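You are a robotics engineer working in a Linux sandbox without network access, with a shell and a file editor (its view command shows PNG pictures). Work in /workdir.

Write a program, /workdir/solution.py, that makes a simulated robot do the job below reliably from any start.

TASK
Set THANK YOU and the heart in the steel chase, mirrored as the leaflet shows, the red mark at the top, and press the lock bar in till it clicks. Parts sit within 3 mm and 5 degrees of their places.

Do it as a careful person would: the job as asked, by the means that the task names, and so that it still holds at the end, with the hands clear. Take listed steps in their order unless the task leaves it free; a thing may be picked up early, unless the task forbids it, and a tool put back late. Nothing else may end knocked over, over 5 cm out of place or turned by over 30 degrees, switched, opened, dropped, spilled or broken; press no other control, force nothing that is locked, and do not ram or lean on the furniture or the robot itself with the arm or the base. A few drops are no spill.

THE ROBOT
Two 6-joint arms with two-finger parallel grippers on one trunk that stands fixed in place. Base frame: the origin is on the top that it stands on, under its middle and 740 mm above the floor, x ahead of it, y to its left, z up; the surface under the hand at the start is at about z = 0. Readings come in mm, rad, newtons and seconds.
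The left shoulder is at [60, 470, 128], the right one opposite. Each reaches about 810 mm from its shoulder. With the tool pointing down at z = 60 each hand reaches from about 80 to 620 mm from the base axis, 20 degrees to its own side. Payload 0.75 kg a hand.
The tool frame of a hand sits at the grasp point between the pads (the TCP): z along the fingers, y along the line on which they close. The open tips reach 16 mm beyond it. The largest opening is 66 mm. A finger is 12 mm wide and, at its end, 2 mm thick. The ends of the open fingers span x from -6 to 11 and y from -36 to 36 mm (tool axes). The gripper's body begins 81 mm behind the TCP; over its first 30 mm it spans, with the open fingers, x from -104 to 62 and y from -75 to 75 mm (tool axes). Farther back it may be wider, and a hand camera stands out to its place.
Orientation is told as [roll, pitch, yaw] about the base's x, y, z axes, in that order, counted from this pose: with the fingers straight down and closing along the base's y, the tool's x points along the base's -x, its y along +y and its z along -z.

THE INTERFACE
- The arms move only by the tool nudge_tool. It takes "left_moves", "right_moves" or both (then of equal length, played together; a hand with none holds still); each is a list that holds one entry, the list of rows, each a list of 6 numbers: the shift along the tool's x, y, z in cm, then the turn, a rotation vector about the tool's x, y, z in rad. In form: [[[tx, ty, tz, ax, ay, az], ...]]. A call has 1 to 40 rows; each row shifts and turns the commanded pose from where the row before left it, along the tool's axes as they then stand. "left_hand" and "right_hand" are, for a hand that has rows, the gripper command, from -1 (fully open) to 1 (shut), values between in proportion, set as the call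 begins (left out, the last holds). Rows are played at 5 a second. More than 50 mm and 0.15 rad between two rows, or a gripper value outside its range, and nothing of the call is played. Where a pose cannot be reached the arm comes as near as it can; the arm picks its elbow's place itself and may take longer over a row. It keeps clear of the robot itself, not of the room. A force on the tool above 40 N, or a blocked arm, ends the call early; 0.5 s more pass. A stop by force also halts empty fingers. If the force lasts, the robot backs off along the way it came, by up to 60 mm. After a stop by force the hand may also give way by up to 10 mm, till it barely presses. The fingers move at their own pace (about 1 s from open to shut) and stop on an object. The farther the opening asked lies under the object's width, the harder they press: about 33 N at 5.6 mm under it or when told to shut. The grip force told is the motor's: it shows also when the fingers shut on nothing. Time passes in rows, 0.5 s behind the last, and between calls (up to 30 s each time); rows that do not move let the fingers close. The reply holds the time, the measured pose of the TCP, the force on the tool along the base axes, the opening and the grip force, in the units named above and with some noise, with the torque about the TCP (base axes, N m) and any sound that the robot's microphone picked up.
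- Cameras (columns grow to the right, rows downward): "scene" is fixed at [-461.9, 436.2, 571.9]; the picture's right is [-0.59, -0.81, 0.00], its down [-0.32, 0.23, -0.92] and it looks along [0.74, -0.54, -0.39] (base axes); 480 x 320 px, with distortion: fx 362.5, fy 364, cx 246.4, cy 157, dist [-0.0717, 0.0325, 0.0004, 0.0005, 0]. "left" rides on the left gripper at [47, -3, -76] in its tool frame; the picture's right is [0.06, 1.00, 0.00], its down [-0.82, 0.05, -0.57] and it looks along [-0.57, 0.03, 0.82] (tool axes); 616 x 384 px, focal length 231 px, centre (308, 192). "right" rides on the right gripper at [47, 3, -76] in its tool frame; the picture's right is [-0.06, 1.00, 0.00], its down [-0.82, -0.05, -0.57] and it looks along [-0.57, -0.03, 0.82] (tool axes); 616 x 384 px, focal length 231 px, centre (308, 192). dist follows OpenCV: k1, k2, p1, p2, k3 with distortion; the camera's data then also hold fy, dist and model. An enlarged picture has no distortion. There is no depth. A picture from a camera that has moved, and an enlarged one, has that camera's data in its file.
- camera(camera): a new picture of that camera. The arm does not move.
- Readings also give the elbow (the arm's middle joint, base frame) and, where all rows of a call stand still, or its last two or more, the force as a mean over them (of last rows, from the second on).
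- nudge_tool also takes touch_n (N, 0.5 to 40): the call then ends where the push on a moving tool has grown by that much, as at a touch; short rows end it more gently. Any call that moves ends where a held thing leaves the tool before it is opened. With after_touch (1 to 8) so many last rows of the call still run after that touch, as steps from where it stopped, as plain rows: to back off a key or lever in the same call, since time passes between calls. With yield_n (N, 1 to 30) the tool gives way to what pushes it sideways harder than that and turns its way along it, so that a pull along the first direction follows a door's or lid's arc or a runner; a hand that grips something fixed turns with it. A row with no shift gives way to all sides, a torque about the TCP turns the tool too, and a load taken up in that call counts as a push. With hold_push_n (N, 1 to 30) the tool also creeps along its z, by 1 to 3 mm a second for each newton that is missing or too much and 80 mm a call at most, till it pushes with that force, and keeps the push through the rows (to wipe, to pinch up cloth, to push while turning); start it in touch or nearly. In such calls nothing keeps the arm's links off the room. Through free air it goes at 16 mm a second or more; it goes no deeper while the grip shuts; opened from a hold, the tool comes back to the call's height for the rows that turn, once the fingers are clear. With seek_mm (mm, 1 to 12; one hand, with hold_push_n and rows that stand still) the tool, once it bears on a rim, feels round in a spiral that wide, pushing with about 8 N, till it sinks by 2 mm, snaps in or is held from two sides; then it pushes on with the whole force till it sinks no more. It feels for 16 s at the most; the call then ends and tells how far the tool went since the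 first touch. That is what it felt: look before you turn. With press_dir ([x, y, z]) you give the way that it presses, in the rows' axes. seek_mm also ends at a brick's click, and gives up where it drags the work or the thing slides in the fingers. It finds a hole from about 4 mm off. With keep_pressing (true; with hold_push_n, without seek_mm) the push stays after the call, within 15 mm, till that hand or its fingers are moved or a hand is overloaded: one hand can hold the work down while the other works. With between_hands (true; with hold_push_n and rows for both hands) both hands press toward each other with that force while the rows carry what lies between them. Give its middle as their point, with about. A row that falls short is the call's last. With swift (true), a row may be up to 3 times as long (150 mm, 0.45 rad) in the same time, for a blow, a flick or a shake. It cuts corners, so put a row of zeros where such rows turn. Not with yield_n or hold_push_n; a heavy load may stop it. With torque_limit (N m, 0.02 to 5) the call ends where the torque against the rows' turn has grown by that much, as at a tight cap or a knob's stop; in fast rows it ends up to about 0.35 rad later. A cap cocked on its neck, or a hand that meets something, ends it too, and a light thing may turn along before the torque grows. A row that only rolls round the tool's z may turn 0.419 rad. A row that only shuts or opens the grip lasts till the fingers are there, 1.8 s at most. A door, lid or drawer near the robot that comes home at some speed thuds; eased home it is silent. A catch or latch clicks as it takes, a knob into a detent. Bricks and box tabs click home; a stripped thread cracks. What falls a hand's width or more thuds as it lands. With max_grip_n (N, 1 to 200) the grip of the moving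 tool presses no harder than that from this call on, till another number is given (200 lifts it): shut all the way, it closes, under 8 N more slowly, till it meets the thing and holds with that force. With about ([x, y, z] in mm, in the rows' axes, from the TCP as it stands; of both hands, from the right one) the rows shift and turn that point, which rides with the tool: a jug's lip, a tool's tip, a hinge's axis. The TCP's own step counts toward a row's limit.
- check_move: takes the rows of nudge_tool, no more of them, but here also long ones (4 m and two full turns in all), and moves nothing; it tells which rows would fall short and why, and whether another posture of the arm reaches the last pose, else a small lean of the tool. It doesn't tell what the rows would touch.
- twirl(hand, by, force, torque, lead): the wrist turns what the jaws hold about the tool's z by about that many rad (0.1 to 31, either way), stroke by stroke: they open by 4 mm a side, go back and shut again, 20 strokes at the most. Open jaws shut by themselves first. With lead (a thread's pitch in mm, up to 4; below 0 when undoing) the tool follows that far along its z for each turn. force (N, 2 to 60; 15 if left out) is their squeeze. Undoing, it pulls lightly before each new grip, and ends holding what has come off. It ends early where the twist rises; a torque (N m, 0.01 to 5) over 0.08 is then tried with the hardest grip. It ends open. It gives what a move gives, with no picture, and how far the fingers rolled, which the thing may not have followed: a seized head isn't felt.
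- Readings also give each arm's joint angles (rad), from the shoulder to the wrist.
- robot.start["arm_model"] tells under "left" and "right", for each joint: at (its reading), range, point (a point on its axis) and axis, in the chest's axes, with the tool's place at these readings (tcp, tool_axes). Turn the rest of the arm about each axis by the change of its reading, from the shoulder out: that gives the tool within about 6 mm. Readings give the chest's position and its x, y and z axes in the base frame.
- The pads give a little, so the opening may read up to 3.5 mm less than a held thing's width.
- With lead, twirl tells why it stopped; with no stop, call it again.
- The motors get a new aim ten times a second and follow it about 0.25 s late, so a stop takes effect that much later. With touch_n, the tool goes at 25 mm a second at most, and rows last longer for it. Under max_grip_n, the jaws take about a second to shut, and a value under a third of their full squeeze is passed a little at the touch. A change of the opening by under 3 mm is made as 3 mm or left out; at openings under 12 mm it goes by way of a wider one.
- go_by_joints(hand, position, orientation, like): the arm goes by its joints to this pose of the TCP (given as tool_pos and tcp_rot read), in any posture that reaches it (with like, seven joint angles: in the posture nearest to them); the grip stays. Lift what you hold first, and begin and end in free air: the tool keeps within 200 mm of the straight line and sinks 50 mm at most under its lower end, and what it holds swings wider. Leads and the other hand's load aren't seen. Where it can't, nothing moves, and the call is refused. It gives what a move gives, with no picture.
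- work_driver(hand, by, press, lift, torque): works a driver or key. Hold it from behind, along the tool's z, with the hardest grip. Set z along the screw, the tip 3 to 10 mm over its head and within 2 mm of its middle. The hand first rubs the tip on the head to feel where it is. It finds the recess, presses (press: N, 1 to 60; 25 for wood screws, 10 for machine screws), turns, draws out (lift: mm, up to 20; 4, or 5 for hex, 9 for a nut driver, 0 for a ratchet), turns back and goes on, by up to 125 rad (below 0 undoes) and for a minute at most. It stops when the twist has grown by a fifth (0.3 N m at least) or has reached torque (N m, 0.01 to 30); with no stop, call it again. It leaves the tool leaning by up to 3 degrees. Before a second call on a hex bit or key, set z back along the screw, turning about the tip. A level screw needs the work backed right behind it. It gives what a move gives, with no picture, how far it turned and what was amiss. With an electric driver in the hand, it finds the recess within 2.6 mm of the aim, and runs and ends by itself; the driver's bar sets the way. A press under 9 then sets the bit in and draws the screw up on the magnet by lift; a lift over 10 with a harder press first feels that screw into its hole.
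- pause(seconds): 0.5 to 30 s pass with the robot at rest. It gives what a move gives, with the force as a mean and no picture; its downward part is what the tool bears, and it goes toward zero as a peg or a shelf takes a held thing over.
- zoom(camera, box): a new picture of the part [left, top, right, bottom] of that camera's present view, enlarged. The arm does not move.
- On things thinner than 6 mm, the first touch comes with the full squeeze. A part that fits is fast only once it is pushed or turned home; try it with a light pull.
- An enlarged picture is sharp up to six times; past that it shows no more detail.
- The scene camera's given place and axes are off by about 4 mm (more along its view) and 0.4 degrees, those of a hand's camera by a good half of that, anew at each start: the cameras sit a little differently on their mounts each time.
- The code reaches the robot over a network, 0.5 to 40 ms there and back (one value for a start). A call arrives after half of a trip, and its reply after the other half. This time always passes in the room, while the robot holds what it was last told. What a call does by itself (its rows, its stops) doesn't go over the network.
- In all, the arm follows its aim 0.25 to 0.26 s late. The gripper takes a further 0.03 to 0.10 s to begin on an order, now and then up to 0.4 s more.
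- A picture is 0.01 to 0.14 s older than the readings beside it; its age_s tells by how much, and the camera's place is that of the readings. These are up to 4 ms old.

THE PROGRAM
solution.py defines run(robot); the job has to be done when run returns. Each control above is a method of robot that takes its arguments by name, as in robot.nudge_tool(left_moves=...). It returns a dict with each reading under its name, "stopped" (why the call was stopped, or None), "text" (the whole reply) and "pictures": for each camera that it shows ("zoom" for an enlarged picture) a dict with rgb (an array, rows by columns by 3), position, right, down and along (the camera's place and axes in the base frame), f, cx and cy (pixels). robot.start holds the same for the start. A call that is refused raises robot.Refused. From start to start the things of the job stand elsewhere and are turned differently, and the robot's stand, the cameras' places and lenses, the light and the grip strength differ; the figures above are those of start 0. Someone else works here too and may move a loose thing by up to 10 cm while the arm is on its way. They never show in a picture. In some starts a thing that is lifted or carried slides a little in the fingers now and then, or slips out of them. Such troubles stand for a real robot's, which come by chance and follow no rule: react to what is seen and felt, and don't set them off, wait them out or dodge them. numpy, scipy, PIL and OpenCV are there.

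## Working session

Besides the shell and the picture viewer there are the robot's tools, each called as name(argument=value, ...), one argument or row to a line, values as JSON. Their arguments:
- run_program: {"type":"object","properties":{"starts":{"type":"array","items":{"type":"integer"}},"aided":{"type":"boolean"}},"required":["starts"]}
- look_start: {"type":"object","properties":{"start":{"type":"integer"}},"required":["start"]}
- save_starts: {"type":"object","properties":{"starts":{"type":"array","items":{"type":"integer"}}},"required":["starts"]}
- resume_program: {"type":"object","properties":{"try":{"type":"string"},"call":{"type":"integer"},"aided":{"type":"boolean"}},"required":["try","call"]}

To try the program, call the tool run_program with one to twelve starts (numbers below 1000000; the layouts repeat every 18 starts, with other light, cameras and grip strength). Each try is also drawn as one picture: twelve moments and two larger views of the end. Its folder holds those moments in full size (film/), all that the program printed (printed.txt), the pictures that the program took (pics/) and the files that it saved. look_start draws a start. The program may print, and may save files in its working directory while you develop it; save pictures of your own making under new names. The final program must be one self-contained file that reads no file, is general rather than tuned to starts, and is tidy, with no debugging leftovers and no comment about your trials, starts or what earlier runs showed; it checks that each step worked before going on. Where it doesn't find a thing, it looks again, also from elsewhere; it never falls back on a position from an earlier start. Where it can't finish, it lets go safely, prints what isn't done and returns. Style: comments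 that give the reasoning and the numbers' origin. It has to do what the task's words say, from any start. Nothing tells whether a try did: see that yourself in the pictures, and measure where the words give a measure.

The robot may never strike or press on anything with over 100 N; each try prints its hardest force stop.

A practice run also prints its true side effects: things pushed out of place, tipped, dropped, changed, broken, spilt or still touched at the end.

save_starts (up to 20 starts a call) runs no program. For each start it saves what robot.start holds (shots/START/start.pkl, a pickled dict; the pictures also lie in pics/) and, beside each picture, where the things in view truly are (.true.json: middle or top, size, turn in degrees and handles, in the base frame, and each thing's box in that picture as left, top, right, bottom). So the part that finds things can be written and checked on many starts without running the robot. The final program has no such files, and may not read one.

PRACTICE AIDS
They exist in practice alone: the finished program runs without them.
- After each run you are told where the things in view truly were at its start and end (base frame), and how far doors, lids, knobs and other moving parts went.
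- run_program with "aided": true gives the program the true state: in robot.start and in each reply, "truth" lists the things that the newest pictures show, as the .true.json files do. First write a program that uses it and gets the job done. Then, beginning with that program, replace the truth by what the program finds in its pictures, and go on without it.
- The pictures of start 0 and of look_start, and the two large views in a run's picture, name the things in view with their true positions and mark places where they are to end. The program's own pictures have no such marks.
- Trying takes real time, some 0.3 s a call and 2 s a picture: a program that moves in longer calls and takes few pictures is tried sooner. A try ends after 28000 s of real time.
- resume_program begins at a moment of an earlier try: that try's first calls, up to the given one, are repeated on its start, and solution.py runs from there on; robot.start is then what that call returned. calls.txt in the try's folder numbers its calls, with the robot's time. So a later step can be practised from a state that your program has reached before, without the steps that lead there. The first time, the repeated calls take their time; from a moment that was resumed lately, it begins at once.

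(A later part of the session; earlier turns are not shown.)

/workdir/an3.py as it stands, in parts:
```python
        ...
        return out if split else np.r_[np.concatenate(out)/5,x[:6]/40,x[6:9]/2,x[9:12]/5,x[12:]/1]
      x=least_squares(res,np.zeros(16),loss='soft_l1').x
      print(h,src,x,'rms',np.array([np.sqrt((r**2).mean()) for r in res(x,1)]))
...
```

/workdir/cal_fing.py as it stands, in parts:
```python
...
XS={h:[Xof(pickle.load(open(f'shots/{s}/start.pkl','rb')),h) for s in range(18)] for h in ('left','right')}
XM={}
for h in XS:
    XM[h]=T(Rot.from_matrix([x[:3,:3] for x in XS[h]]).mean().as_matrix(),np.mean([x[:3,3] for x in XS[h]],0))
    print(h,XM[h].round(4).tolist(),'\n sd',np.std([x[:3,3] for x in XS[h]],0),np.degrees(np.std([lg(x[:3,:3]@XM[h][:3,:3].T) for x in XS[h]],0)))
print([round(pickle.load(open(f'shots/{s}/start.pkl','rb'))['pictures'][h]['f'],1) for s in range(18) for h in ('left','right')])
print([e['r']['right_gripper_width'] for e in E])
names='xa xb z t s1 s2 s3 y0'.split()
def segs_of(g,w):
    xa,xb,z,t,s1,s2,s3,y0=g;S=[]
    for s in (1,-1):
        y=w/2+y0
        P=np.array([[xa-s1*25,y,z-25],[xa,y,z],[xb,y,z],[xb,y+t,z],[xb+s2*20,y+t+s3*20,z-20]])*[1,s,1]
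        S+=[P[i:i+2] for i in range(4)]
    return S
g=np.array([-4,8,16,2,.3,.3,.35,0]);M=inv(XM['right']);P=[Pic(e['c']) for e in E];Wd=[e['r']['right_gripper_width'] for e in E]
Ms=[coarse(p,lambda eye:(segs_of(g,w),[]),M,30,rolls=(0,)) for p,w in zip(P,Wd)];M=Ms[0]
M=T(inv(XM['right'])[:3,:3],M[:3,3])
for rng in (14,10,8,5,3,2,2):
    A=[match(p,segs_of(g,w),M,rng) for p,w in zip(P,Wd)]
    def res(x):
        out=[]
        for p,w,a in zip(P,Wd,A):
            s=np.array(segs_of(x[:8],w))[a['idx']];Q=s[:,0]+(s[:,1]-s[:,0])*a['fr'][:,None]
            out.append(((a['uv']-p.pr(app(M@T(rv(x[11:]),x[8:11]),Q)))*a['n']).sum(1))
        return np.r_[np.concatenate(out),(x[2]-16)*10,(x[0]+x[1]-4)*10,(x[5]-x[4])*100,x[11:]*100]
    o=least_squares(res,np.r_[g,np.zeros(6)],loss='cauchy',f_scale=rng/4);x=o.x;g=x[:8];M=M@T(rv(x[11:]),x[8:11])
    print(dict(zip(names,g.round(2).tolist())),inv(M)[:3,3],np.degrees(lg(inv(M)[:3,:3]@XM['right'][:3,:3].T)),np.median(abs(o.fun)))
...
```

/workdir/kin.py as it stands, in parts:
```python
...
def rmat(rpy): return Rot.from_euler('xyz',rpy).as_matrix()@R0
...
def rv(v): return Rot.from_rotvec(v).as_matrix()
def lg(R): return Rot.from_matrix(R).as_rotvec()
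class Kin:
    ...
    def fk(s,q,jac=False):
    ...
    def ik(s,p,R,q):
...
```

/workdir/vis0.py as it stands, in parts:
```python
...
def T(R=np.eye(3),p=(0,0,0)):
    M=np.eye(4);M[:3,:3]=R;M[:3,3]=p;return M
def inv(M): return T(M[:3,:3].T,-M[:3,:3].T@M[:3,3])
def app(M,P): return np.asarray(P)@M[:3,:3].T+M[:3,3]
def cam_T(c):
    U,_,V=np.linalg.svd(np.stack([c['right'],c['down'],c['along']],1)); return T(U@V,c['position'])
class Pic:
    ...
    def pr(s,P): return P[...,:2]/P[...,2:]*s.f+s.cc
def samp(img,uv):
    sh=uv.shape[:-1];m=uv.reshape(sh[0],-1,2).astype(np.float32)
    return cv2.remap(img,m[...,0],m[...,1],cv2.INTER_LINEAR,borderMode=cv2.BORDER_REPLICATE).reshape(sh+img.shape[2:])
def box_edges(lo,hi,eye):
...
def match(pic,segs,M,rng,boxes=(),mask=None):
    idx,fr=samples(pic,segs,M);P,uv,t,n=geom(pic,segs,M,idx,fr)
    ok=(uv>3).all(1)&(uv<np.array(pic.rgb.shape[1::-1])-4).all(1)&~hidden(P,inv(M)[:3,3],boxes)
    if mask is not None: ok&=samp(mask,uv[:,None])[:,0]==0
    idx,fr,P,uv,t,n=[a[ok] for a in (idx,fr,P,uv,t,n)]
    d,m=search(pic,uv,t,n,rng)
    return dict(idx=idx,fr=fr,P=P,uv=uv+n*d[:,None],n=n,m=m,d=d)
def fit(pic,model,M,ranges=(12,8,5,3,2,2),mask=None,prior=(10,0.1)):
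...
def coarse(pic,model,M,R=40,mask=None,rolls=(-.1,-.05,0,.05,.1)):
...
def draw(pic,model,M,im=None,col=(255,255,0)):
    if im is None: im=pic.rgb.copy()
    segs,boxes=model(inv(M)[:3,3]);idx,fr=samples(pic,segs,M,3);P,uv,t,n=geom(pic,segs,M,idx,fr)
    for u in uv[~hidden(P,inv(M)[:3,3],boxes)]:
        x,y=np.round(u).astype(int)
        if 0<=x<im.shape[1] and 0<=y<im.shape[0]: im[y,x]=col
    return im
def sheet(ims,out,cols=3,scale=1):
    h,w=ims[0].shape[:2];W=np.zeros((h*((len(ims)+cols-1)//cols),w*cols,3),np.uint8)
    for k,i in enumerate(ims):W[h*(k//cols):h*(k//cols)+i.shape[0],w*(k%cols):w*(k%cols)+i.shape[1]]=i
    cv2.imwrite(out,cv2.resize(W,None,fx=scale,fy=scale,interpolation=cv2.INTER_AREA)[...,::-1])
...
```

View /workdir/pics/m.png

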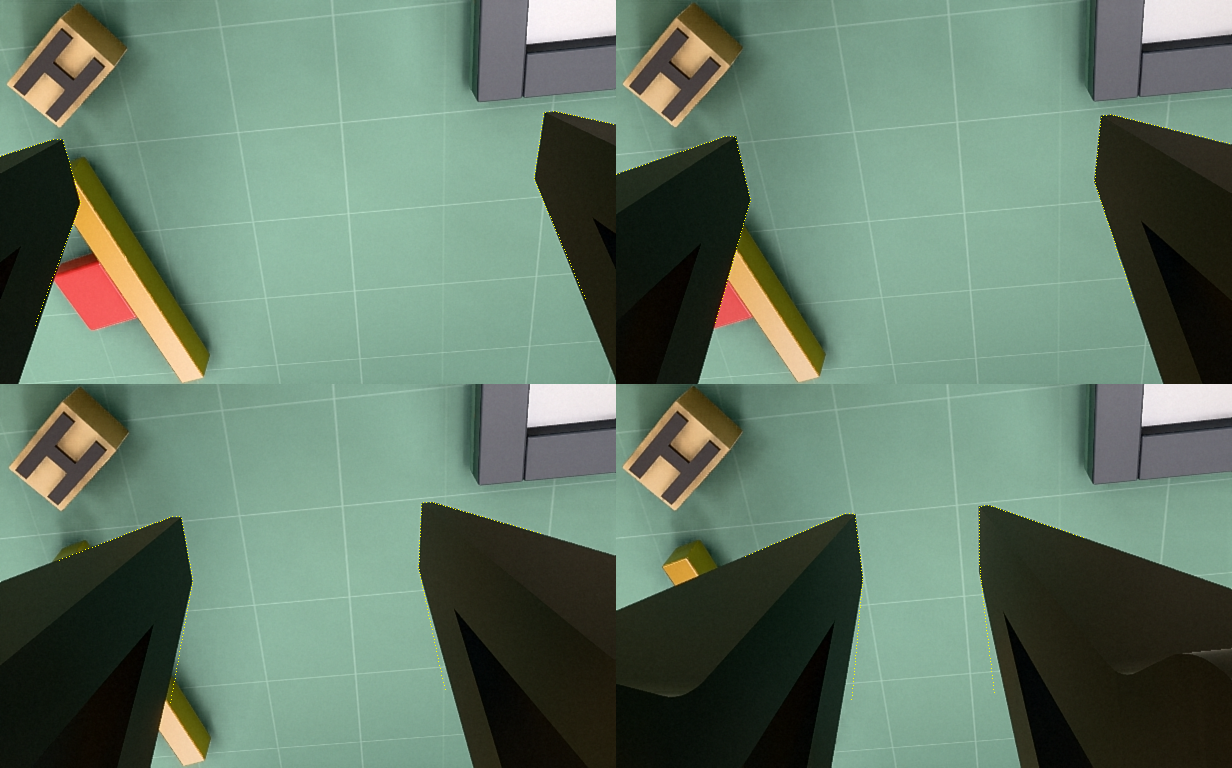

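```bash
cd /workdir; python3 - <<'E'
s=open('cal_fing.py').read()
s=s.replace("names='xa xb z t s1 s2 s3 y0'.split()","names='xa xb z t s1 s2 s3 y0 s4 za'.split()")
s=s.replace("xa,xb,z,t,s1,s2,s3,y0=g","xa,xb,z,t,s1,s2,s3,y0,s4,za=g").replace("[xa-s1*25,y,z-25],[xa,y,z]","[xa-s1*25,y+s4*25,z+za-25],[xa,y,z+za]")
s=s.replace("[-4,8,16,2,.3,.3,.35,0]","[-3.5,7.5,16,1.5,.3,.3,.4,0,0.05,0]")
s=s.replace("x[:8]","x[:10]").replace("x[11:]","x[13:]").replace("x[8:11]","x[10:13]").replace("x[13:]*100]","x[13:]*1e4]").replace("(x[0]+x[1]-4)*10,(x[5]-x[4])*100,","(x[0]+x[1]-5)*10,")
s=s.replace("loss='cauchy'","loss='soft_l1'")
s=s.replace("for h in XS:\n","for h in XS:\n",1).replace("    print(h,XM[h].round","    0 and print(h,XM[h].round").replace("print([round","0 and print([round")
open('cal_fing.py','w').write(s)
E
python3 cal_fing.py
```

```text
[66.0, 50.2, 33.0, 17.2]
{'xa': -3.47, 'xb': 8.47, 'z': 16.0, 't': -0.92, 's1': 0.35, 's2': 0.36, 's3': 0.38, 'y0': -0.21, 's4': 0.09, 'za': 0.15} [ 44.33   3.31 -74.99] [-0.01  0.    0.04] 0.6396048280825894
{'xa': -3.7, 'xb': 8.7, 'z': 16.0, 't': -11.8, 's1': 0.35, 's2': 0.51, 's3': -1.37, 'y0': -0.17, 's4': 0.1, 'za': 0.39} [ 44.23   3.35 -75.01] [-0.    0.    0.03] 0.484726410858519
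{'xa': -3.71, 'xb': 8.71, 'z': 16.0, 't': -12.46, 's1': 0.35, 's2': 0.53, 's3': -1.57, 'y0': -0.17, 's4': 0.1, 'za': 0.56} [ 44.21   3.33 -74.88] [0.01 0.   0.01] 0.8089210040545396
{'xa': -3.66, 'xb': 8.66, 'z': 16.0, 't': -12.58, 's1': 0.35, 's2': 0.52, 's3': -1.46, 'y0': -0.17, 's4': 0.1, 'za': 0.31} [ 44.27   3.32 -75.09] [ 0.01  0.   -0.01] 0.6639843096211278
{'xa': -3.66, 'xb': 8.66, 'z': 16.0, 't': -12.45, 's1': 0.35, 's2': 0.52, 's3': -1.47, 'y0': -0.18, 's4': 0.1, 'za': 0.27} [ 44.27   3.32 -75.11] [ 0.02  0.   -0.02] 0.5063015086465985
{'xa': -3.63, 'xb': 8.63, 'z': 16.0, 't': -12.12, 's1': 0.35, 's2': 0.52, 's3': -1.46, 'y0': -0.17, 's4': 0.1, 'za': 0.13} [ 44.3    3.32 -75.21] [ 0.02  0.   -0.03] 0.4537942045766334
{'xa': -3.65, 'xb': 8.65, 'z': 16.0, 't': -12.37, 's1': 0.35, 's2': 0.53, 's3': -1.5, 'y0': -0.17, 's4': 0.1, 'za': 0.18} [ 44.29   3.3  -75.16] [ 0.02 -0.   -0.05] 0.43189817998594154
left [[ 43.17  44.17  47.59  44.6   44.81  44.18  44.09  41.7   47.68  43.49  46.81  47.29  44.92  45.67  44.41  46.86  46.01  47.35]
 [ -4.08  -4.29  -7.13  -2.88  -3.44   0.22  -3.05  -3.64  -5.45  -2.41  -4.03  -4.    -6.57  -1.34  -2.93  -2.3   -0.21  -5.21]
 [-78.09 -77.89 -75.68 -73.11 -73.82 -73.15 -73.5  -76.33 -73.22 -71.69 -74.75 -75.71 -76.59 -74.31 -78.26 -74.05 -73.84 -74.66]
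 [  0.23   0.48   0.27   0.46   0.44   0.73   0.46   0.26   0.52   0.63   0.29   0.42   0.27   0.33   0.35   0.64   0.43   0.33]] 
mean [ 45.27  -3.49 -74.92   0.42] [1.68 1.88 1.85 0.14]
right [[ 43.9   45.11  47.88  45.13  46.37  43.54  45.12  46.    44.82  45.98  40.85  43.82  47.43  44.01  42.64  42.16  48.25  42.44]
 [  3.38   0.59   5.14   0.55   0.18   3.12   3.06   4.22   4.43   1.87   2.46   1.04   3.47   2.93   1.89   3.9    4.77   3.54]
 [-76.18 -77.82 -75.88 -74.45 -74.01 -72.31 -74.3  -76.51 -77.9  -76.06 -75.   -73.87 -76.12 -72.9  -74.44 -72.77 -76.22 -75.28]
 [  0.38   0.44   0.41   0.43   0.36   0.59   0.42   0.41   0.3    0.36   0.45   0.44   0.59   0.46   0.56   0.55   0.39   0.36]] 
mean [ 44.75   2.81 -75.11   0.44] [1.98 1.46 1.57 0.08]
```

View /workdir/pics/m.png

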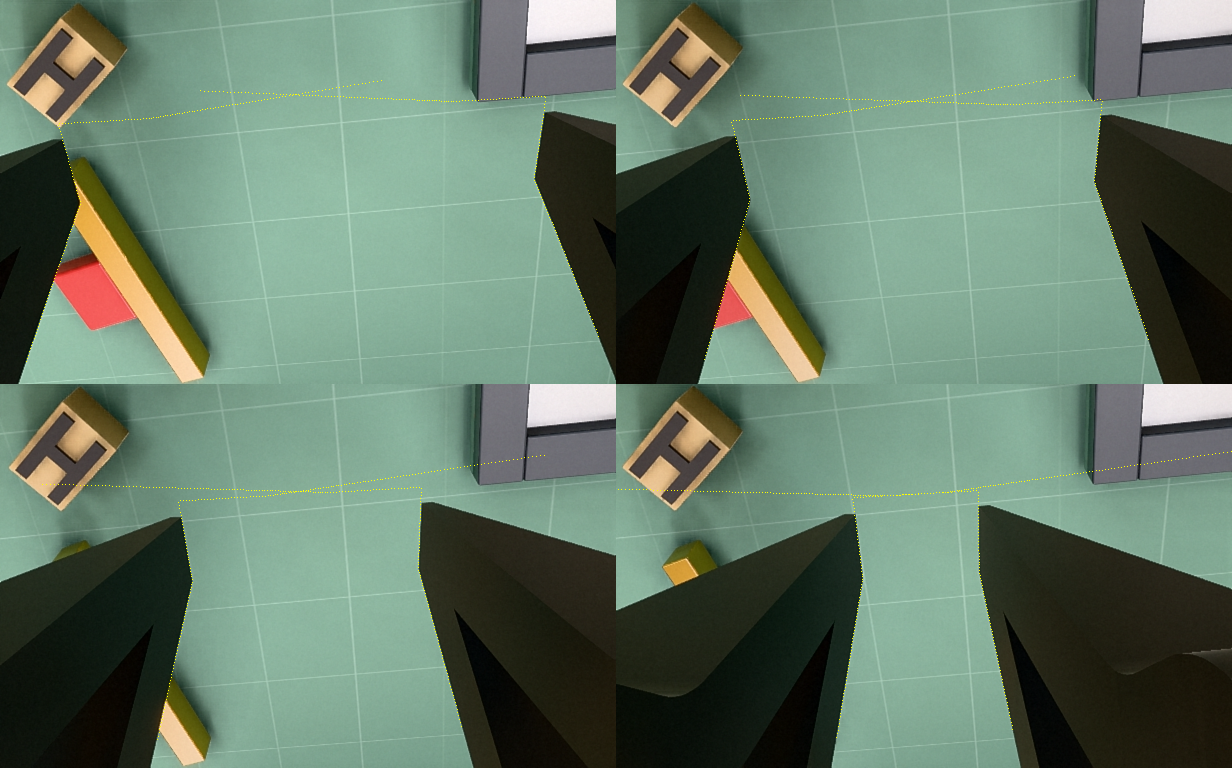

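```bash
cd /workdir; python3 - <<'E'
s=open('cal_fing.py').read()
s=s.replace("[-3.5,7.5,16,1.5,.3,.3,.4,0,0.05,0]","[-3.65,6.3,16,1.5,.35,.3,.45,-0.17,0.1,0]").replace("(x[0]+x[1]-5)*10,","(x[0]+3.65)*10,")
s=s.replace("M=T(inv(XM['right'])[:3,:3],M[:3,3])","M=inv(T(XM['right'][:3,:3],[44.3,3.3,-75.15]))").replace("(14,10,8,5,3,2,2)","(6,5,3,2,2)")
open('cal_fing.py','w').write(s)
E
python3 cal_fing.py
```

```text
[66.0, 50.2, 33.0, 17.2]
{'xa': -3.65, 'xb': 6.37, 'z': 16.0, 't': -0.44, 's1': 0.35, 's2': 0.23, 's3': 0.86, 'y0': -0.16, 's4': 0.1, 'za': 0.02} [ 44.32   3.32 -75.32] [ 0.    0.   -0.01] 0.39764341672692294
{'xa': -3.65, 'xb': 6.36, 'z': 16.0, 't': 0.05, 's1': 0.35, 's2': 0.16, 's3': 1.21, 'y0': -0.17, 's4': 0.1, 'za': 0.05} [ 44.3    3.32 -75.29] [ 0.01  0.   -0.01] 0.453906668953063
{'xa': -3.65, 'xb': 6.25, 'z': 16.0, 't': 0.89, 's1': 0.35, 's2': 0.11, 's3': 1.43, 'y0': -0.17, 's4': 0.1, 'za': 0.02} [ 44.3    3.32 -75.3 ] [ 0.01  0.   -0.02] 0.41978345323072186
{'xa': -3.65, 'xb': 6.36, 'z': 16.0, 't': 0.36, 's1': 0.35, 's2': 0.05, 's3': 1.69, 'y0': -0.17, 's4': 0.1, 'za': -0.01} [ 44.29   3.32 -75.31] [ 0.02  0.   -0.02] 0.41998951440883353
{'xa': -3.65, 'xb': 6.36, 'z': 16.0, 't': 0.43, 's1': 0.35, 's2': 0.02, 's3': 1.86, 'y0': -0.18, 's4': 0.1, 'za': 0.02} [ 44.28   3.32 -75.28] [ 0.02  0.   -0.03] 0.4146064119491744
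left [[ 41.99  44.74  45.81  45.53  45.69  44.93  46.43  42.99  48.95  44.92  45.6   47.31  44.89  44.75  44.21  48.13  47.46  46.62]
 [  0.64  -4.27  -1.54  -2.53  -3.11   0.63  -3.06  -3.91  -4.96  -2.54  -3.48  -4.02  -6.53  -1.56  -2.98  -2.9   -0.82  -5.49]
 [-78.32 -74.85 -75.   -72.36 -73.01 -73.26 -73.58 -72.35 -72.17 -73.13 -75.82 -75.71 -76.45 -73.7  -78.65 -72.61 -72.47 -75.3 ]
 [  0.4    0.51   0.39   0.35   0.35   0.38   0.28   0.39   0.35   0.28   0.43   0.5    0.45   0.35   0.41   0.31   0.36   0.37]] 
mean [ 45.61  -2.91 -74.37   0.38] [1.67 1.85 1.96 0.06]
right [[ 45.03  45.64  48.25  46.08  46.43  44.21  47.63  46.74  44.91  45.9   41.44  45.73  47.67  45.89  43.73  44.51  48.21  42.93]
 [  3.     0.57   5.12   0.17   0.16   2.81   3.07   4.27   4.45   1.85   2.24   2.28   3.44   2.87   1.46   2.52   4.77   3.52]
 [-74.26 -74.91 -73.68 -73.54 -73.63 -71.66 -74.39 -72.4  -77.89 -76.61 -74.59 -76.12 -74.74 -72.74 -73.54 -76.72 -76.61 -72.75]
 [  0.4    0.46   0.47   0.36   0.44   0.34   0.31   0.46   0.5    0.45   0.52   0.4    0.45   0.31   0.36   0.4    0.47   0.62]] 
mean [ 45.61   2.7  -74.49   0.43] [1.77 1.44 1.67 0.08]
```

View /workdir/pics/m.png

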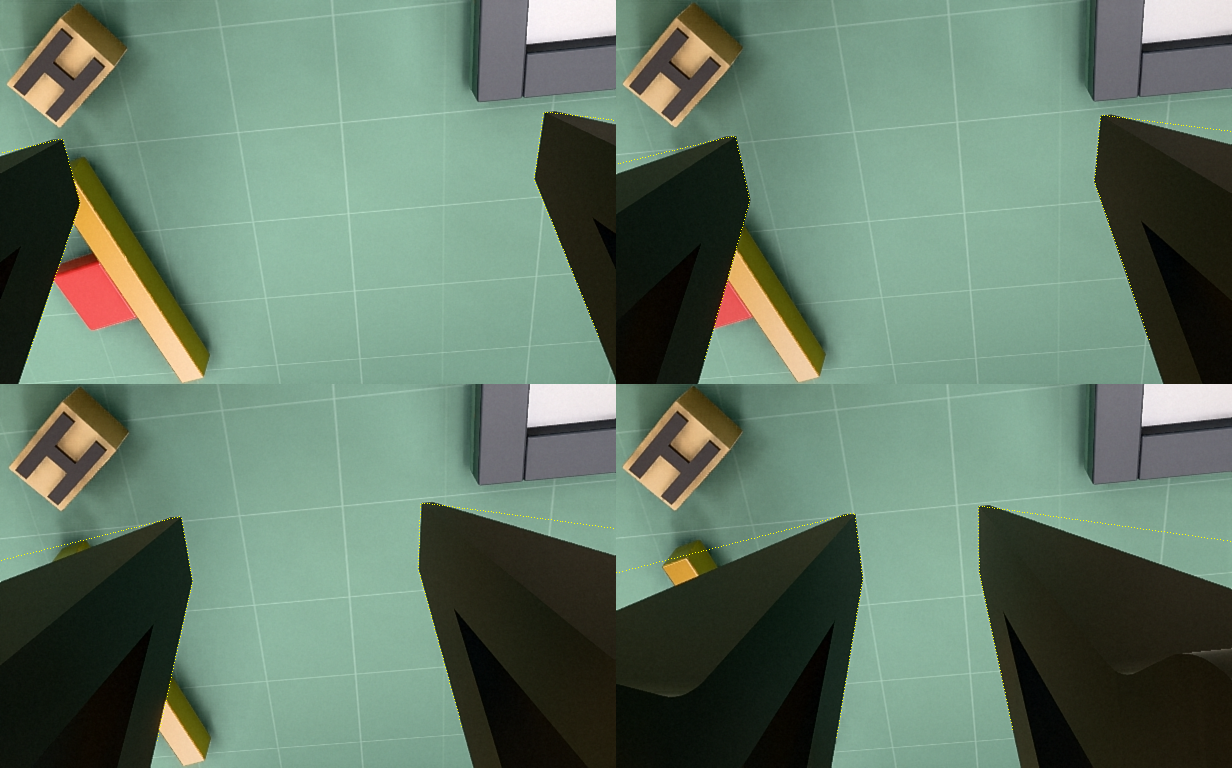

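```bash
cd /workdir; python3 - <<'E'
s=open('cal_fing.py').read()
s=s.replace("*a['n']).sum(1))\n        return","*a['n']).sum(1)*(a['m']>5))\n        return").replace(".35,.3,.45,-0.17",".35,.24,.45,-0.17")
open('cal_fing.py','w').write(s)
E
python3 cal_fing.py
```

```text
[66.0, 50.2, 33.0, 17.2]
{'xa': -3.65, 'xb': 6.38, 'z': 16.0, 't': 1.56, 's1': 0.35, 's2': 0.19, 's3': 0.46, 'y0': -0.16, 's4': 0.1, 'za': 0.03} [ 44.31   3.32 -75.31] [ 0.  0. -0.] 0.26552603789451207
{'xa': -3.65, 'xb': 6.38, 'z': 16.0, 't': 1.55, 's1': 0.35, 's2': 0.19, 's3': 0.46, 'y0': -0.17, 's4': 0.1, 'za': 0.03} [ 44.3    3.32 -75.3 ] [ 0.01  0.   -0.01] 0.2657884206672819
{'xa': -3.65, 'xb': 6.37, 'z': 16.0, 't': 1.56, 's1': 0.35, 's2': 0.19, 's3': 0.46, 'y0': -0.17, 's4': 0.1, 'za': 0.01} [ 44.3    3.32 -75.31] [ 0.01  0.   -0.01] 0.26934795036988546
{'xa': -3.65, 'xb': 6.36, 'z': 16.0, 't': 1.56, 's1': 0.35, 's2': 0.19, 's3': 0.46, 'y0': -0.17, 's4': 0.1, 'za': -0.02} [ 44.29   3.32 -75.32] [ 0.01  0.   -0.01] 0.2675217448198399
{'xa': -3.65, 'xb': 6.36, 'z': 16.0, 't': 1.56, 's1': 0.35, 's2': 0.19, 's3': 0.46, 'y0': -0.17, 's4': 0.1, 'za': -0.03} [ 44.29   3.32 -75.32] [ 0.01  0.   -0.02] 0.27024026135717755
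left [[ 40.48  44.55  44.57  44.67  44.92  44.02  44.22  42.31  47.68  43.27  45.5   46.71  44.13  44.17  41.46  46.87  46.04  45.56]
 [ -2.31  -4.27  -2.25  -2.89  -3.45   0.24  -3.08  -3.68  -5.47  -2.48  -3.47  -4.09  -6.11  -1.37  -4.8   -2.32  -0.24  -5.9 ]
 [-75.9  -75.92 -73.79 -73.1  -73.78 -74.14 -73.39 -72.93 -73.4  -73.14 -76.25 -79.46 -76.53 -74.5  -72.76 -74.16 -73.97 -75.93]
 [  0.49   1.     0.55   1.     1.     1.     1.     0.98   1.     1.     0.65   1.     0.56   1.     0.98   1.     0.9    1.  ]] 
mean [ 44.51  -3.22 -74.61   0.9 ] [1.79 1.71 1.68 0.18]
right [[ 44.19  45.24  47.95  45.18  45.74  43.53  45.25  46.16  42.22  45.33  40.9   43.97  47.3   44.23  42.67  43.14  47.85  42.83]
 [  3.35   0.62   5.15   0.57   0.18   3.16   3.09   4.26   2.46   1.88   2.49   1.09   3.52   2.95   1.91   3.29   4.76   3.54]
 [-74.9  -77.7  -75.88 -74.49 -78.25 -72.52 -74.15 -76.17 -72.96 -80.3  -75.06 -73.6  -76.85 -72.42 -74.56 -74.81 -78.93 -72.99]
 [  1.     1.     1.     1.     0.91   1.     1.     1.     0.98   1.     1.     1.     1.     1.     1.     0.72   1.     1.  ]] 
mean [ 44.65   2.68 -75.36   0.98] [1.9  1.38 2.22 0.07]
```

```bash
cd /workdir; cat > cal_blk.py <<'E'
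from vis0 import *
from scipy.optimize import least_squares
L=pickle.load(open('runs/006_start0/log.pkl','rb'));st=L['start']
cal=dict(left=[-16.79,-8.81,1.86,32.26,18.13,28.16,0.51,2.74,3.23,-8.43,5.71,2.24],right=[-2.91,-6.93,8.06,12.57,-16.39,43.01,0.31,1.06,-0.59,-0.33,1.99,1.87])
TR={t['name']:t for t in st['truth']};TR['letter u block']=dict(centre=[227,-275,21],yaw=-4,size=[20,32,23],foot_top_z=[9,32])
def camT(e):
    h=e['h'];K=Kin(st,h);r=e['r'];Tt=T(rmat(r[h+'_tcp_rot']),r[h+'_tool_pos']);x=np.array(cal[h])
    q=K.ik(Tt[:3,3],Tt[:3,:3],e['qc']);p,R=K.fk(q+x[:6]/1e3);return T(R,p)@inv(Tt)@cam_T(e['c'])@T(rv(x[9:12]/1e3),x[6:9])
ims=[];D=[]
for e in L['log']:
    if e['kind']=='pic' and 'block' in e['tag']:
        t=TR[e['tag']];w=t['size'][0];W=T(rv([0,0,np.radians(t['yaw'])]),t['centre'][:2]+[t['foot_top_z'][0]])
        p=Pic(e['c']);M0=inv(camT(e))@W
        md=lambda eye,w=w:(box_edges([-w/2,-16,0],[w/2,16,21.4],eye),[])
        M=coarse(p,md,M0,45,rolls=(0,));M,q,a=fit(p,md,M,(8,5,3,2,2),prior=(5,0.01))
        Wo=camT(e)@M
        print(e['tag'],e['h'],round(q,2),Wo[:3,3]-W[:3,3],np.degrees(lg(Wo[:3,:3]@W[:3,:3].T)))
        ims.append(draw(p,md,M));D.append((e['tag'],w,e['c'],M,a))
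sheet(ims[::2],'pics/m.png',4,0.75)
pickle.dump(D,open('blk.pkl','wb'))
E
python3 cal_blk.py
```

```text
letter t block left 0.97 [-2.86 -0.15  1.76] [-0.01  0.72  0.16]
letter t block left 0.9 [-2.02  0.56 -0.98] [ 0.27 -0.63  0.25]
letter t block left 0.96 [-3.01  0.6  -0.69] [ 0.52 -0.1   0.23]
letter h block right 0.96 [ 1.3  -0.05  0.86] [-0.06 -0.38 -0.19]
letter h block right 0.98 [ 1.38  1.06 -0.36] [ 0.17 -0.23 -0.19]
letter h block right 0.84 [1.07 0.1  0.82] [ 0.43  0.38 -0.15]
letter a block right 0.91 [ 1.9  -0.43  0.46] [-0.18 -0.55 -0.28]
letter a block right 1.0 [ 2.54  0.25 -0.58] [ 0.1   0.01 -0.07]
letter a block right 1.0 [ 1.5   0.29 -0.6 ] [-0.05  0.02 -0.03]
letter n block left 0.98 [-1.83  1.6   4.08] [ 0.49  0.46 -0.13]
letter n block left 0.7 [-0.62  1.57 -0.1 ] [ 0.39 -0.39  0.05]
letter n block left 0.99 [-2.    1.59  1.61] [ 0.19 -0.5  -0.2 ]
letter k block right 0.96 [1.21 0.01 0.8 ] [ 0.04 -0.28 -0.14]
letter k block right 0.97 [ 1.17  0.95 -0.92] [ 0.38  0.16 -0.03]
letter k block right 0.99 [ 0.35  0.45 -0.89] [-0.2   0.23 -0.07]
letter y block left 0.78 [-1.78  0.11  1.03] [ 0.11  0.46 -0.24]
letter y block left 0.93 [-1.12  0.19 -1.21] [-0.1  -0.33 -0.25]
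letter y block left 0.99 [-1.91  0.27 -1.13] [ 0.1  -0.35 -0.27]
letter o block left 0.84 [-1.63 -0.07  0.19] [-0.65  0.62 -0.38]
letter o block left 0.83 [-0.71 -0.47 -2.94] [ 0.41 -0.38 -0.37]
letter o block left 0.78 [-1.16  1.5  -3.94] [ 0.09  0.14 -0.22]
heart block left 0.89 [-1.04 -0.27 -1.51] [-0.16  0.3   0.35]
heart block left 0.91 [-0.26  2.13  0.64] [0.28 0.38 0.05]
heart block left 0.93 [-2.5   0.43 -0.58] [0.4  0.81 0.54]
letter u block right 0.72 [ 1.71 -0.13 -0.01] [-0.13 -0.42  0.3 ]
letter u block right 0.79 [ 1.37  0.96 -1.07] [0.25 0.07 0.41]
letter u block right 0.82 [ 0.92  0.49 -0.87] [-0.1   0.2   0.38]
```

View /workdir/pics/m.png

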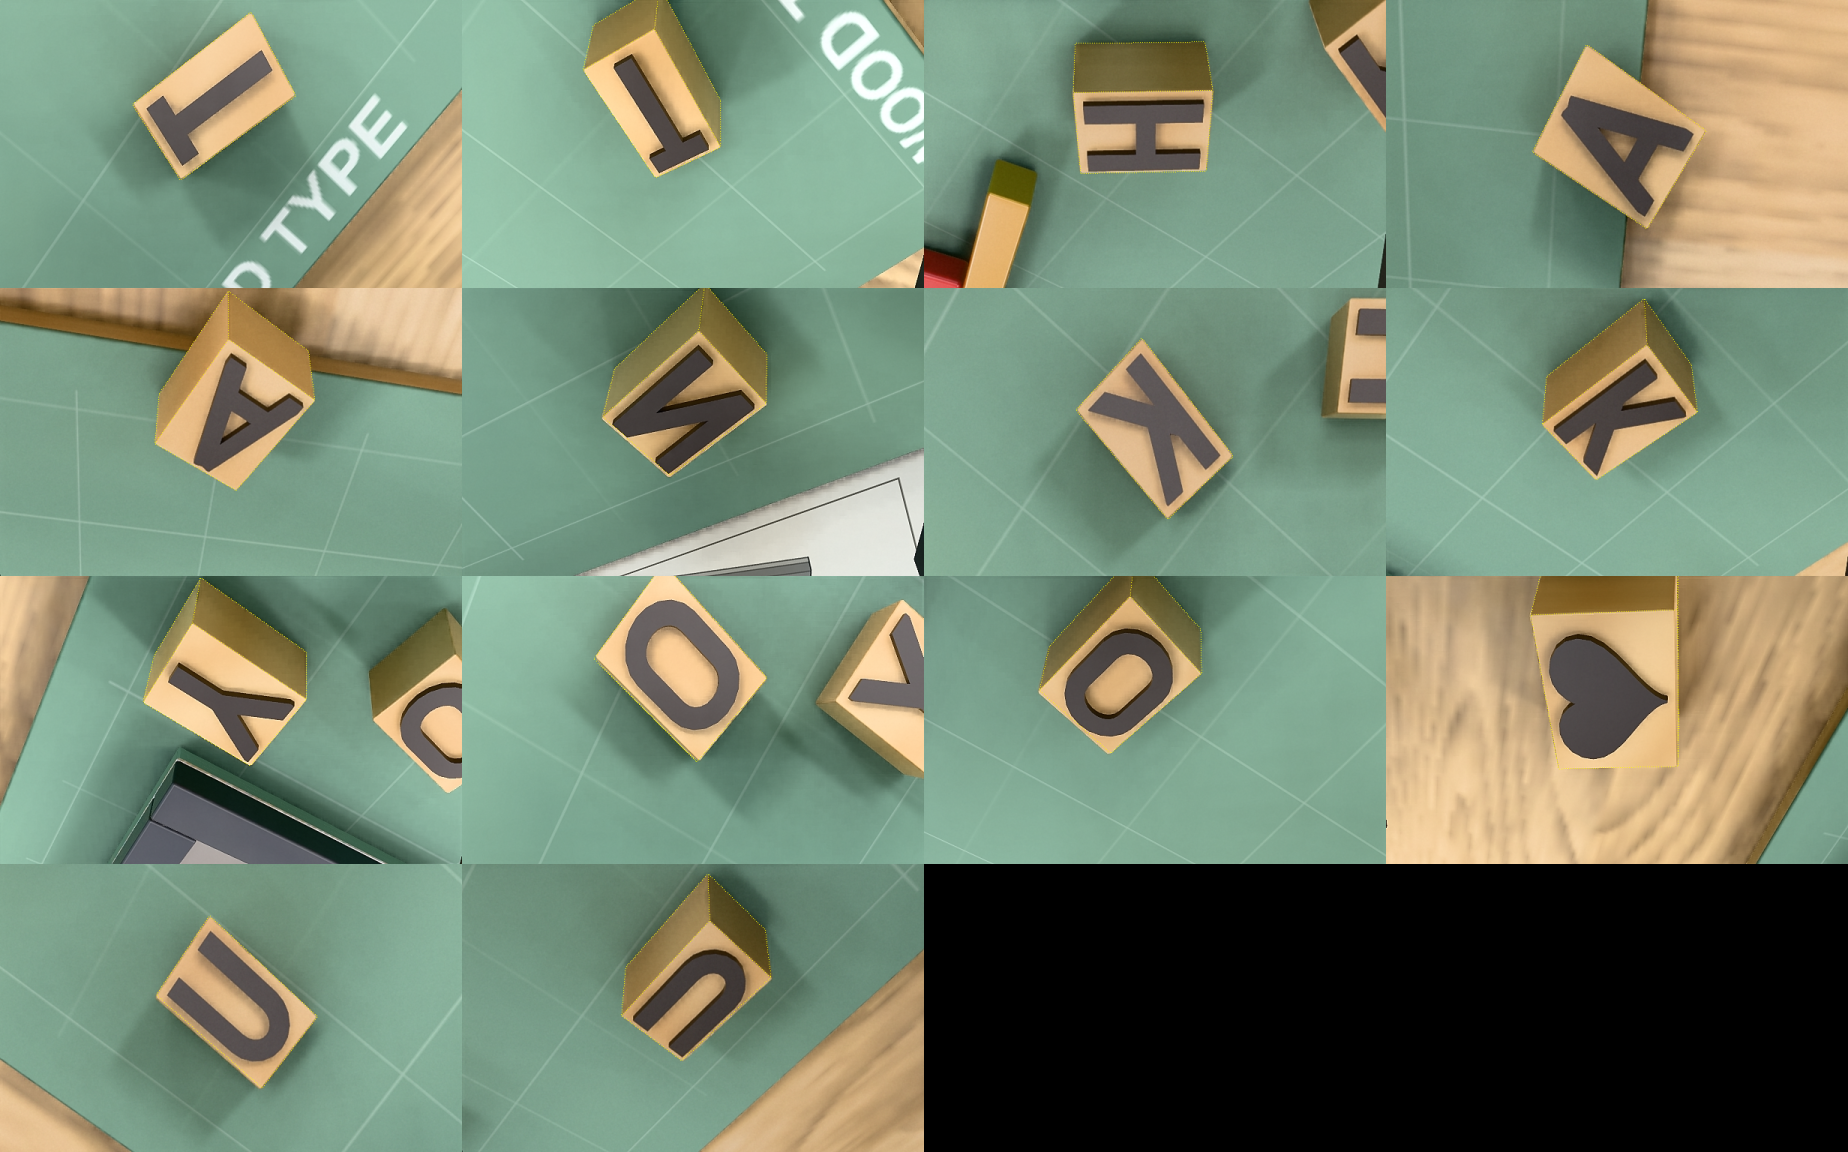

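```bash
cd /workdir; cat > cal_blk2.py <<'E'
from vis0 import *
from scipy.optimize import least_squares
D=pickle.load(open('blk.pkl','rb'));ims=[];OUT={}
for k in range(0,len(D),3):
    name,w=D[k][:2];P=[Pic(d[2]) for d in D[k:k+3]];Ms=[d[3] for d in D[k:k+3]];g=np.array([w,21.4])
    for it in range(3):
        sg=lambda g,M:box_edges([-g[0]/2,-16,0],[g[0]/2,16,g[1]],inv(M)[:3,3])
        A=[match(p,sg(g,M),M,3) for p,M in zip(P,Ms)]
        def res(x):
            o=[]
            for i,(p,M,a) in enumerate(zip(P,Ms,A)):
                v=x[2+6*i:][:6];s=np.array(sg(x[:2],M))
                if len(s)!=len(sg(g,M)): s=np.array(sg(g,M))
                s=s[a['idx']];Q=s[:,0]+(s[:,1]-s[:,0])*a['fr'][:,None]
                o+=[((a['uv']-p.pr(app(M@T(rv(v[3:]/100),v[:3]),Q)))*a['n']).sum(1)*(a['m']>2),v[3:]*1.]
            return np.concatenate(o)
        x=least_squares(res,np.r_[g,np.zeros(18)],loss='cauchy',f_scale=0.5).x;g=x[:2]
        Ms=[M@T(rv(x[5+6*i:8+6*i]/100),x[2+6*i:5+6*i]) for i,M in enumerate(Ms)]
    print(name,w,g)
    xs=(np.arange(440)-219.5)/10;ys=-(np.arange(340)-169.5)/10
    G=np.stack(list(np.meshgrid(xs,ys))+[np.full((340,440),g[1]+1.2)],-1)
    r=samp(P[0].rgb,P[0].pr(app(Ms[0],G)));ims.append(r)
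    l=cv2.cvtColor(r,cv2.COLOR_RGB2Lab)[...,2].astype(float);ins=(abs(G[...,0])<w/2-.7)&(abs(G[...,1])<15.3)
    l=r[...,0].astype(float)
    th=(np.percentile(l[ins],10)+np.percentile(l[ins],90))/2-10;m=((l<th)&ins).astype(np.uint8)
    cs,_=cv2.findContours(m,cv2.RETR_CCOMP,cv2.CHAIN_APPROX_NONE)
    O=[]
    for c in cs:
        if cv2.contourArea(c)>200:
            a=cv2.approxPolyDP(c,3.5,True)[:,0];O.append(np.c_[xs[a[:,0]],ys[a[:,1]]]);print('   ',O[-1].round(1).tolist())
    OUT[name]=(g,Ms,O)
pickle.dump(OUT,open('blk2.pkl','wb'))
sheet(ims,'pics/m.png',3)
E
python3 cal_blk2.py
```

```text
letter t block 19.0 [18.9  21.48]
    [[-6.8, 14.0], [-7.0, 9.4], [-3.6, 9.2], [-2.4, 7.0], [-2.4, -13.8], [2.2, -13.8], [2.2, 9.2], [7.0, 9.4], [7.0, 13.8]]
letter h block 22.0 [21.96 19.99]
    [[-8.8, 14.0], [-8.8, -13.8], [-4.2, -13.6], [-4.0, -1.8], [-2.4, -1.8], [2.2, -1.8], [4.0, -3.0], [4.2, -13.8], [8.8, -13.8], [8.8, 13.8], [4.2, 13.8], [4.2, 5.2], [3.4, 3.0], [-4.2, 3.0], [-4.2, 13.8]]
letter a block 25.0 [24.98 21.61]
    [[-2.2, 13.8], [-10.2, -11.0], [-10.4, -14.0], [-6.2, -14.0], [-4.6, -9.0], [-3.8, -8.4], [-3.4, -8.6], [-3.8, -9.0], [1.4, -8.4], [3.8, -9.8], [4.6, -9.6], [6.2, -14.0], [10.2, -14.0], [9.8, -10.2], [2.2, 13.8], [0.0, 13.4]]
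    [[0.2, 1.0], [0.8, 0.2], [0.6, -0.2], [1.4, 0.0], [1.8, -0.4], [1.0, -1.0], [1.4, -1.4], [0.8, -2.4], [0.8, -3.6], [-1.4, -3.6], [-2.4, -2.2], [-1.8, -0.2]]
letter n block 23.0 [23.01 21.63]
    [[-9.2, 14.0], [-9.2, -13.8], [-4.6, -13.8], [3.4, 1.2], [3.6, -0.2], [4.2, -0.0], [3.8, -1.2], [4.8, -2.4], [4.8, -13.8], [9.2, -13.8], [9.4, 13.8], [4.8, 14.0], [-2.8, -0.6], [-3.4, -0.4], [-4.4, -1.2], [-4.8, -0.6], [-4.8, 14.0]]
letter k block 21.0 [20.98 21.58]
    [[-8.4, 13.8], [-0.8, 1.6], [-8.4, -13.6], [-3.6, -13.8], [1.6, -4.2], [2.4, -4.8], [3.6, -4.8], [3.2, -6.0], [3.6, -6.4], [3.8, -13.8], [8.2, -13.8], [8.2, 13.8], [3.8, 13.8], [3.6, 9.4], [3.0, 8.4], [3.6, 7.6], [2.0, 7.0], [-3.0, 13.8]]
letter y block 24.0 [24.14 21.4 ]
    [[-9.6, 13.8], [-8.6, 10.6], [-2.2, -1.8], [-2.2, -13.8], [2.6, -13.8], [2.6, -1.8], [9.8, 12.0], [10.2, 13.6], [5.4, 13.8], [0.2, 4.4], [-5.0, 13.8]]
letter o block 24.0 [23.46 21.6 ]
    [[-0.4, 14.2], [-3.2, 13.8], [-5.8, 12.6], [-8.0, 10.6], [-9.4, 8.0], [-9.8, 4.6], [-10.0, -5.0], [-9.4, -8.0], [-8.2, -10.0], [-5.8, -12.2], [-1.0, -13.6], [2.6, -13.2], [5.0, -12.0], [7.4, -10.0], [8.8, -7.6], [9.2, -3.2], [9.2, 5.2], [8.4, 8.8], [5.2, 12.6], [2.6, 13.8]]
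    [[-0.6, 9.4], [2.6, 8.8], [4.2, 7.0], [4.6, 5.0], [4.4, -5.8], [2.8, -7.8], [0.4, -8.8], [-2.4, -8.4], [-4.8, -5.4], [-5.2, -4.4], [-4.8, 6.6], [-3.0, 8.6]]
heart block 42.0 [42.65 22.71]
    [[-20.2, 12.4], [-20.2, 4.0], [-16.0, 3.0], [-14.4, 0.4], [-11.4, -2.8], [-2.6, -10.2], [-0.2, -14.0], [0.4, -13.8], [1.8, -11.0], [3.8, -9.0], [11.6, -2.6], [14.4, 0.2], [15.0, 0.2], [15.4, 1.4], [15.6, 0.8], [16.8, 3.8], [16.4, 4.4], [17.0, 5.4], [17.0, 7.0], [16.4, 7.4], [16.2, 9.2], [14.4, 11.4], [12.0, 12.8], [9.0, 13.8], [6.0, 13.6], [3.0, 12.2], [0.2, 10.0], [0.4, 9.4], [-3.4, 12.4], [-6.4, 13.6], [-8.6, 13.8], [-11.8, 13.0], [-14.2, 11.2]]
letter u block 20 [20.51 21.72]
    [[-8.0, 13.8], [-8.2, -5.2], [-7.8, -8.0], [-6.0, -11.0], [-3.4, -13.2], [-0.6, -13.8], [2.6, -13.4], [4.8, -12.2], [6.6, -10.2], [7.8, -7.6], [8.0, 13.8], [3.4, 13.8], [3.4, -5.2], [2.6, -7.8], [0.4, -9.2], [-1.8, -8.6], [-3.4, -6.2], [-3.6, 13.8]]
```

View /workdir/pics/m.png

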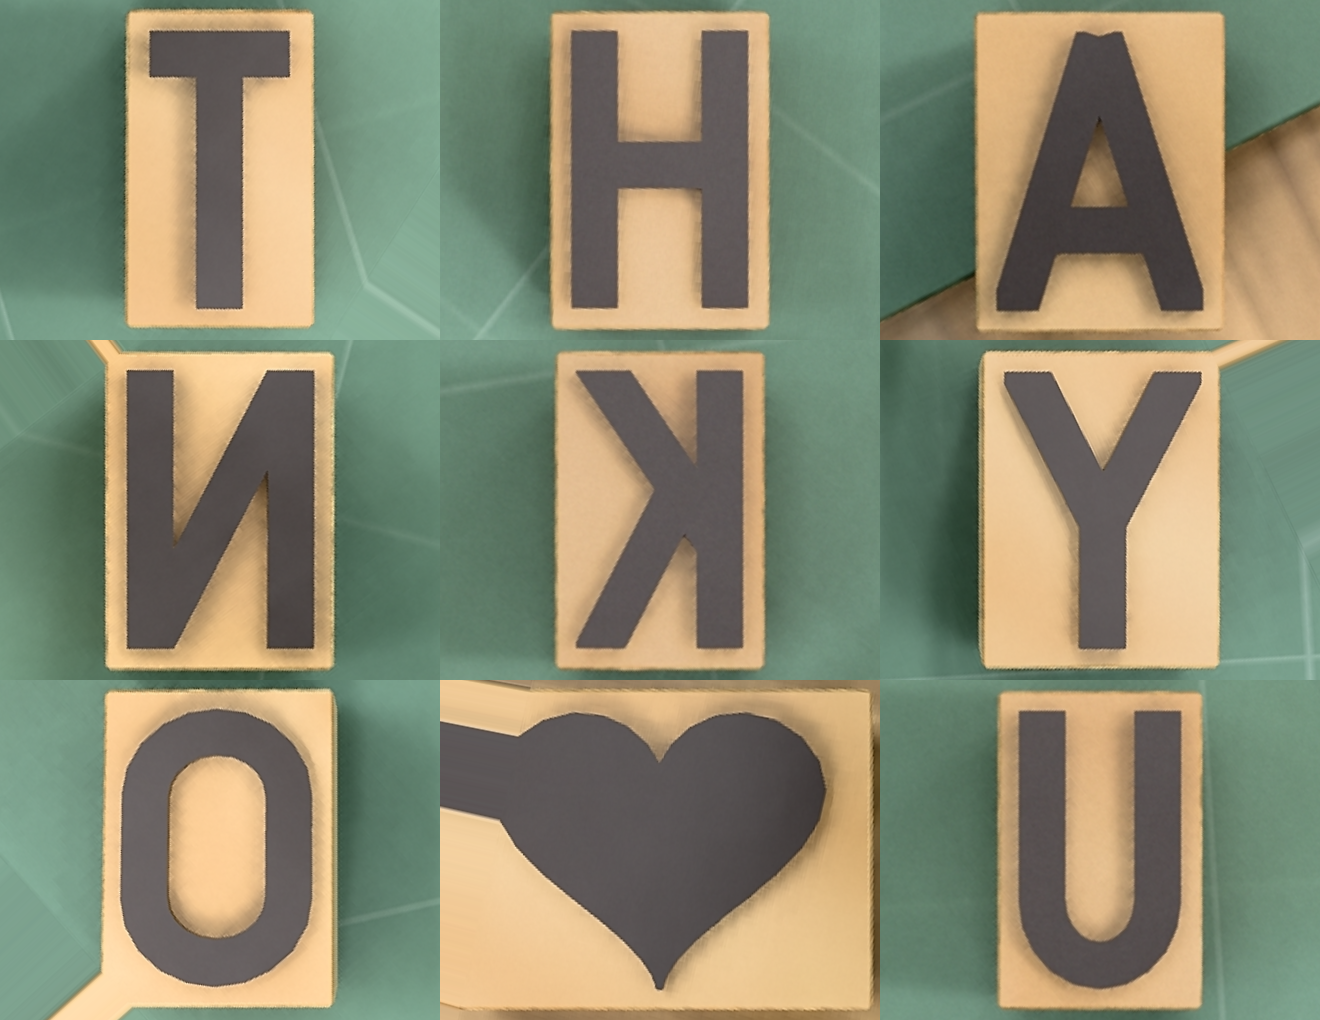

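```bash
cd /workdir; cat > an4.py <<'E'
from vis0 import *
import matplotlib
E
python3 -c "import matplotlib" ; cat > plot.py <<'E'
import numpy as np, cv2
def panel(series,title='',w=420,h=280,lines=False):
    im=np.full((h,w,3),255,np.uint8);X=np.concatenate([np.ravel(s[0]) for s in series]);Y=np.concatenate([np.ravel(s[1]) for s in series])
    x0,x1,y0,y1=X.min(),X.max()+1e-9,Y.min(),Y.max()+1e-9
    f=lambda x,y:(int(45+(x-x0)/(x1-x0)*(w-60)),int(h-25-(y-y0)/(y1-y0)*(h-50)))
    for t in np.linspace(0,1,5):
        y=y0+t*(y1-y0);cv2.line(im,f(x0,y),f(x1,y),(225,225,225));cv2.putText(im,f'{y:.3g}',(2,f(x0,y)[1]+4),0,.35,(0,0,0))
        x=x0+t*(x1-x0);cv2.putText(im,f'{x:.3g}',(f(x,y0)[0]-12,h-8),0,.35,(0,0,0))
    if y0<0<y1: cv2.line(im,f(x0,0),f(x1,0),(150,150,150))
    cols=[(220,0,0),(0,0,220),(0,150,0),(200,120,0),(150,0,150),(0,150,150),(90,90,90),(255,120,180)]
    for k,s in enumerate(series):
        p=[f(x,y) for x,y in zip(s[0],s[1])]
        for a in p: cv2.circle(im,a,2,cols[k%8],-1)
        if lines:
            for a,b in zip(p,p[1:]):cv2.line(im,a,b,cols[k%8])
    cv2.putText(im,title,(50,14),0,.45,(0,0,0));return im
E
cat > an4.py <<'E'
from vis0 import *
from plot import *
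ims=[]
st=pickle.load(open('shots/0/start.pkl','rb'))
for h in ('left','right'):
    K=Kin(st,h);D=[]
    for run in ('005','006'):
        L=[e for e in pickle.load(open(f'runs/{run}_start0/log.pkl','rb'))['log'] if e['kind']=='go' and e['h']==h]
        for a,b in zip(L,L[1:]):
            p=K.fk(b['qm'])[0];D.append((np.hypot(*(p-K.pt[1])[:2]),b['qm']-a['qm'],b['qc']-b['qm']))
    r=np.array([d[0] for d in D]);dq=np.array([d[1] for d in D]);e=np.array([d[2] for d in D])*1e3
    for j in range(6):
        ims.append(panel([(r[dq[:,j]>.02],e[dq[:,j]>.02,j]),(r[dq[:,j]<-.02],e[dq[:,j]<-.02,j])],f'{h} joint {j} lag vs reach'))
sheet(ims,'pics/m.png',3)
E
python3 an4.py
cat > cal_bar.py <<'E'
exec(open('cal_blk.py').read().split('ims=[];D=[]')[0])
def run(tag,sg,g,Wf,names):
    E=[e for e in L['log'] if e['kind']=='pic' and e['tag']==tag];P=[Pic(e['c']) for e in E];Ms=[]
    for e,p in zip(E,P):
        md=lambda eye:sg(g,eye);M=coarse(p,md,inv(camT(e))@Wf,25,rolls=(0,));M,q,a=fit(p,md,M,(8,5,3,2,2),prior=(5,0.01));Ms.append(M)
    n=len(g)
    for rng in (5,3,3,2):
        A=[match(p,sg(g,inv(M)[:3,3])[0],M,rng,sg(g,inv(M)[:3,3])[1]) for p,M in zip(P,Ms)]
        def res(x):
            o=[]
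            for i,(p,M,a) in enumerate(zip(P,Ms,A)):
                v=x[n+6*i:][:6];s=np.array(sg(x[:n],inv(M)[:3,3])[0])[a['idx']];Q=s[:,0]+(s[:,1]-s[:,0])*a['fr'][:,None]
                o+=[((a['uv']-p.pr(app(M@T(rv(v[3:]/100),v[:3]),Q)))*a['n']).sum(1)*(a['m']>1.5),v[3:]*1.]
            return np.concatenate(o)
        x=least_squares(res,np.r_[g,np.zeros(6*len(P))],loss='cauchy',f_scale=0.5).x;g=x[:n]
        Ms=[M@T(rv(x[n+3+6*i:n+6+6*i]/100),x[n+6*i:n+3+6*i]) for i,M in enumerate(Ms)]
    print(tag,dict(zip(names.split(),g.round(2).tolist())),[(camT(e)@M)[:3,3] for e,M in zip(E,Ms)])
    return [draw(p,lambda eye:sg(g,eye),M) for p,M in zip(P,Ms)]
ims=run('spacer bar',lambda g,eye:(box_edges([-55.5,-g[0]/2,0],[55.5,g[0]/2,g[1]],eye),[]),np.array([18,13.]),T(rv([0,0,np.radians(-45)]),[449,52,9]),'w h')
def lb(g,eye):
    B=[([-55.5,-g[0]/2,0],[55.5,g[0]/2,g[1]]),([-g[2]/2,-g[3]/2,g[1]],[g[2]/2,g[3]/2,g[4]])]
    return box_edges(*B[0],eye)+box_edges(*B[1],eye),B
Rl=rv([0,0,np.radians(16)])@rv([np.radians(94),0,0])
ims+=run('lock bar',lb,np.array([16,12,36,12,38.]),T(Rl,np.array([422,-225,16])-Rl@[0,0,19]),'w h hl hw top')
sheet(ims,'pics/m2.png',3)
E
python3 cal_bar.py
```

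```text
spacer bar {'w': 17.7, 'h': 12.73} [array([448.93,  52.31,  15.31]), array([446.86,  55.46,  13.44]), array([447.58,  53.07,  11.48])]
lock bar {'w': 17.72, 'h': 11.2, 'hl': 36.58, 'hw': 17.06, 'top': 37.41} [array([ 416.03, -206.87,   15.57]), array([ 413.03, -207.75,   18.02]), array([ 413.3 , -202.52,   11.14])]Traceback (most recent call last):
  File "<string>", line 1, in <module>
    import matplotlib
ModuleNotFoundError: No module named 'matplotlib'
```

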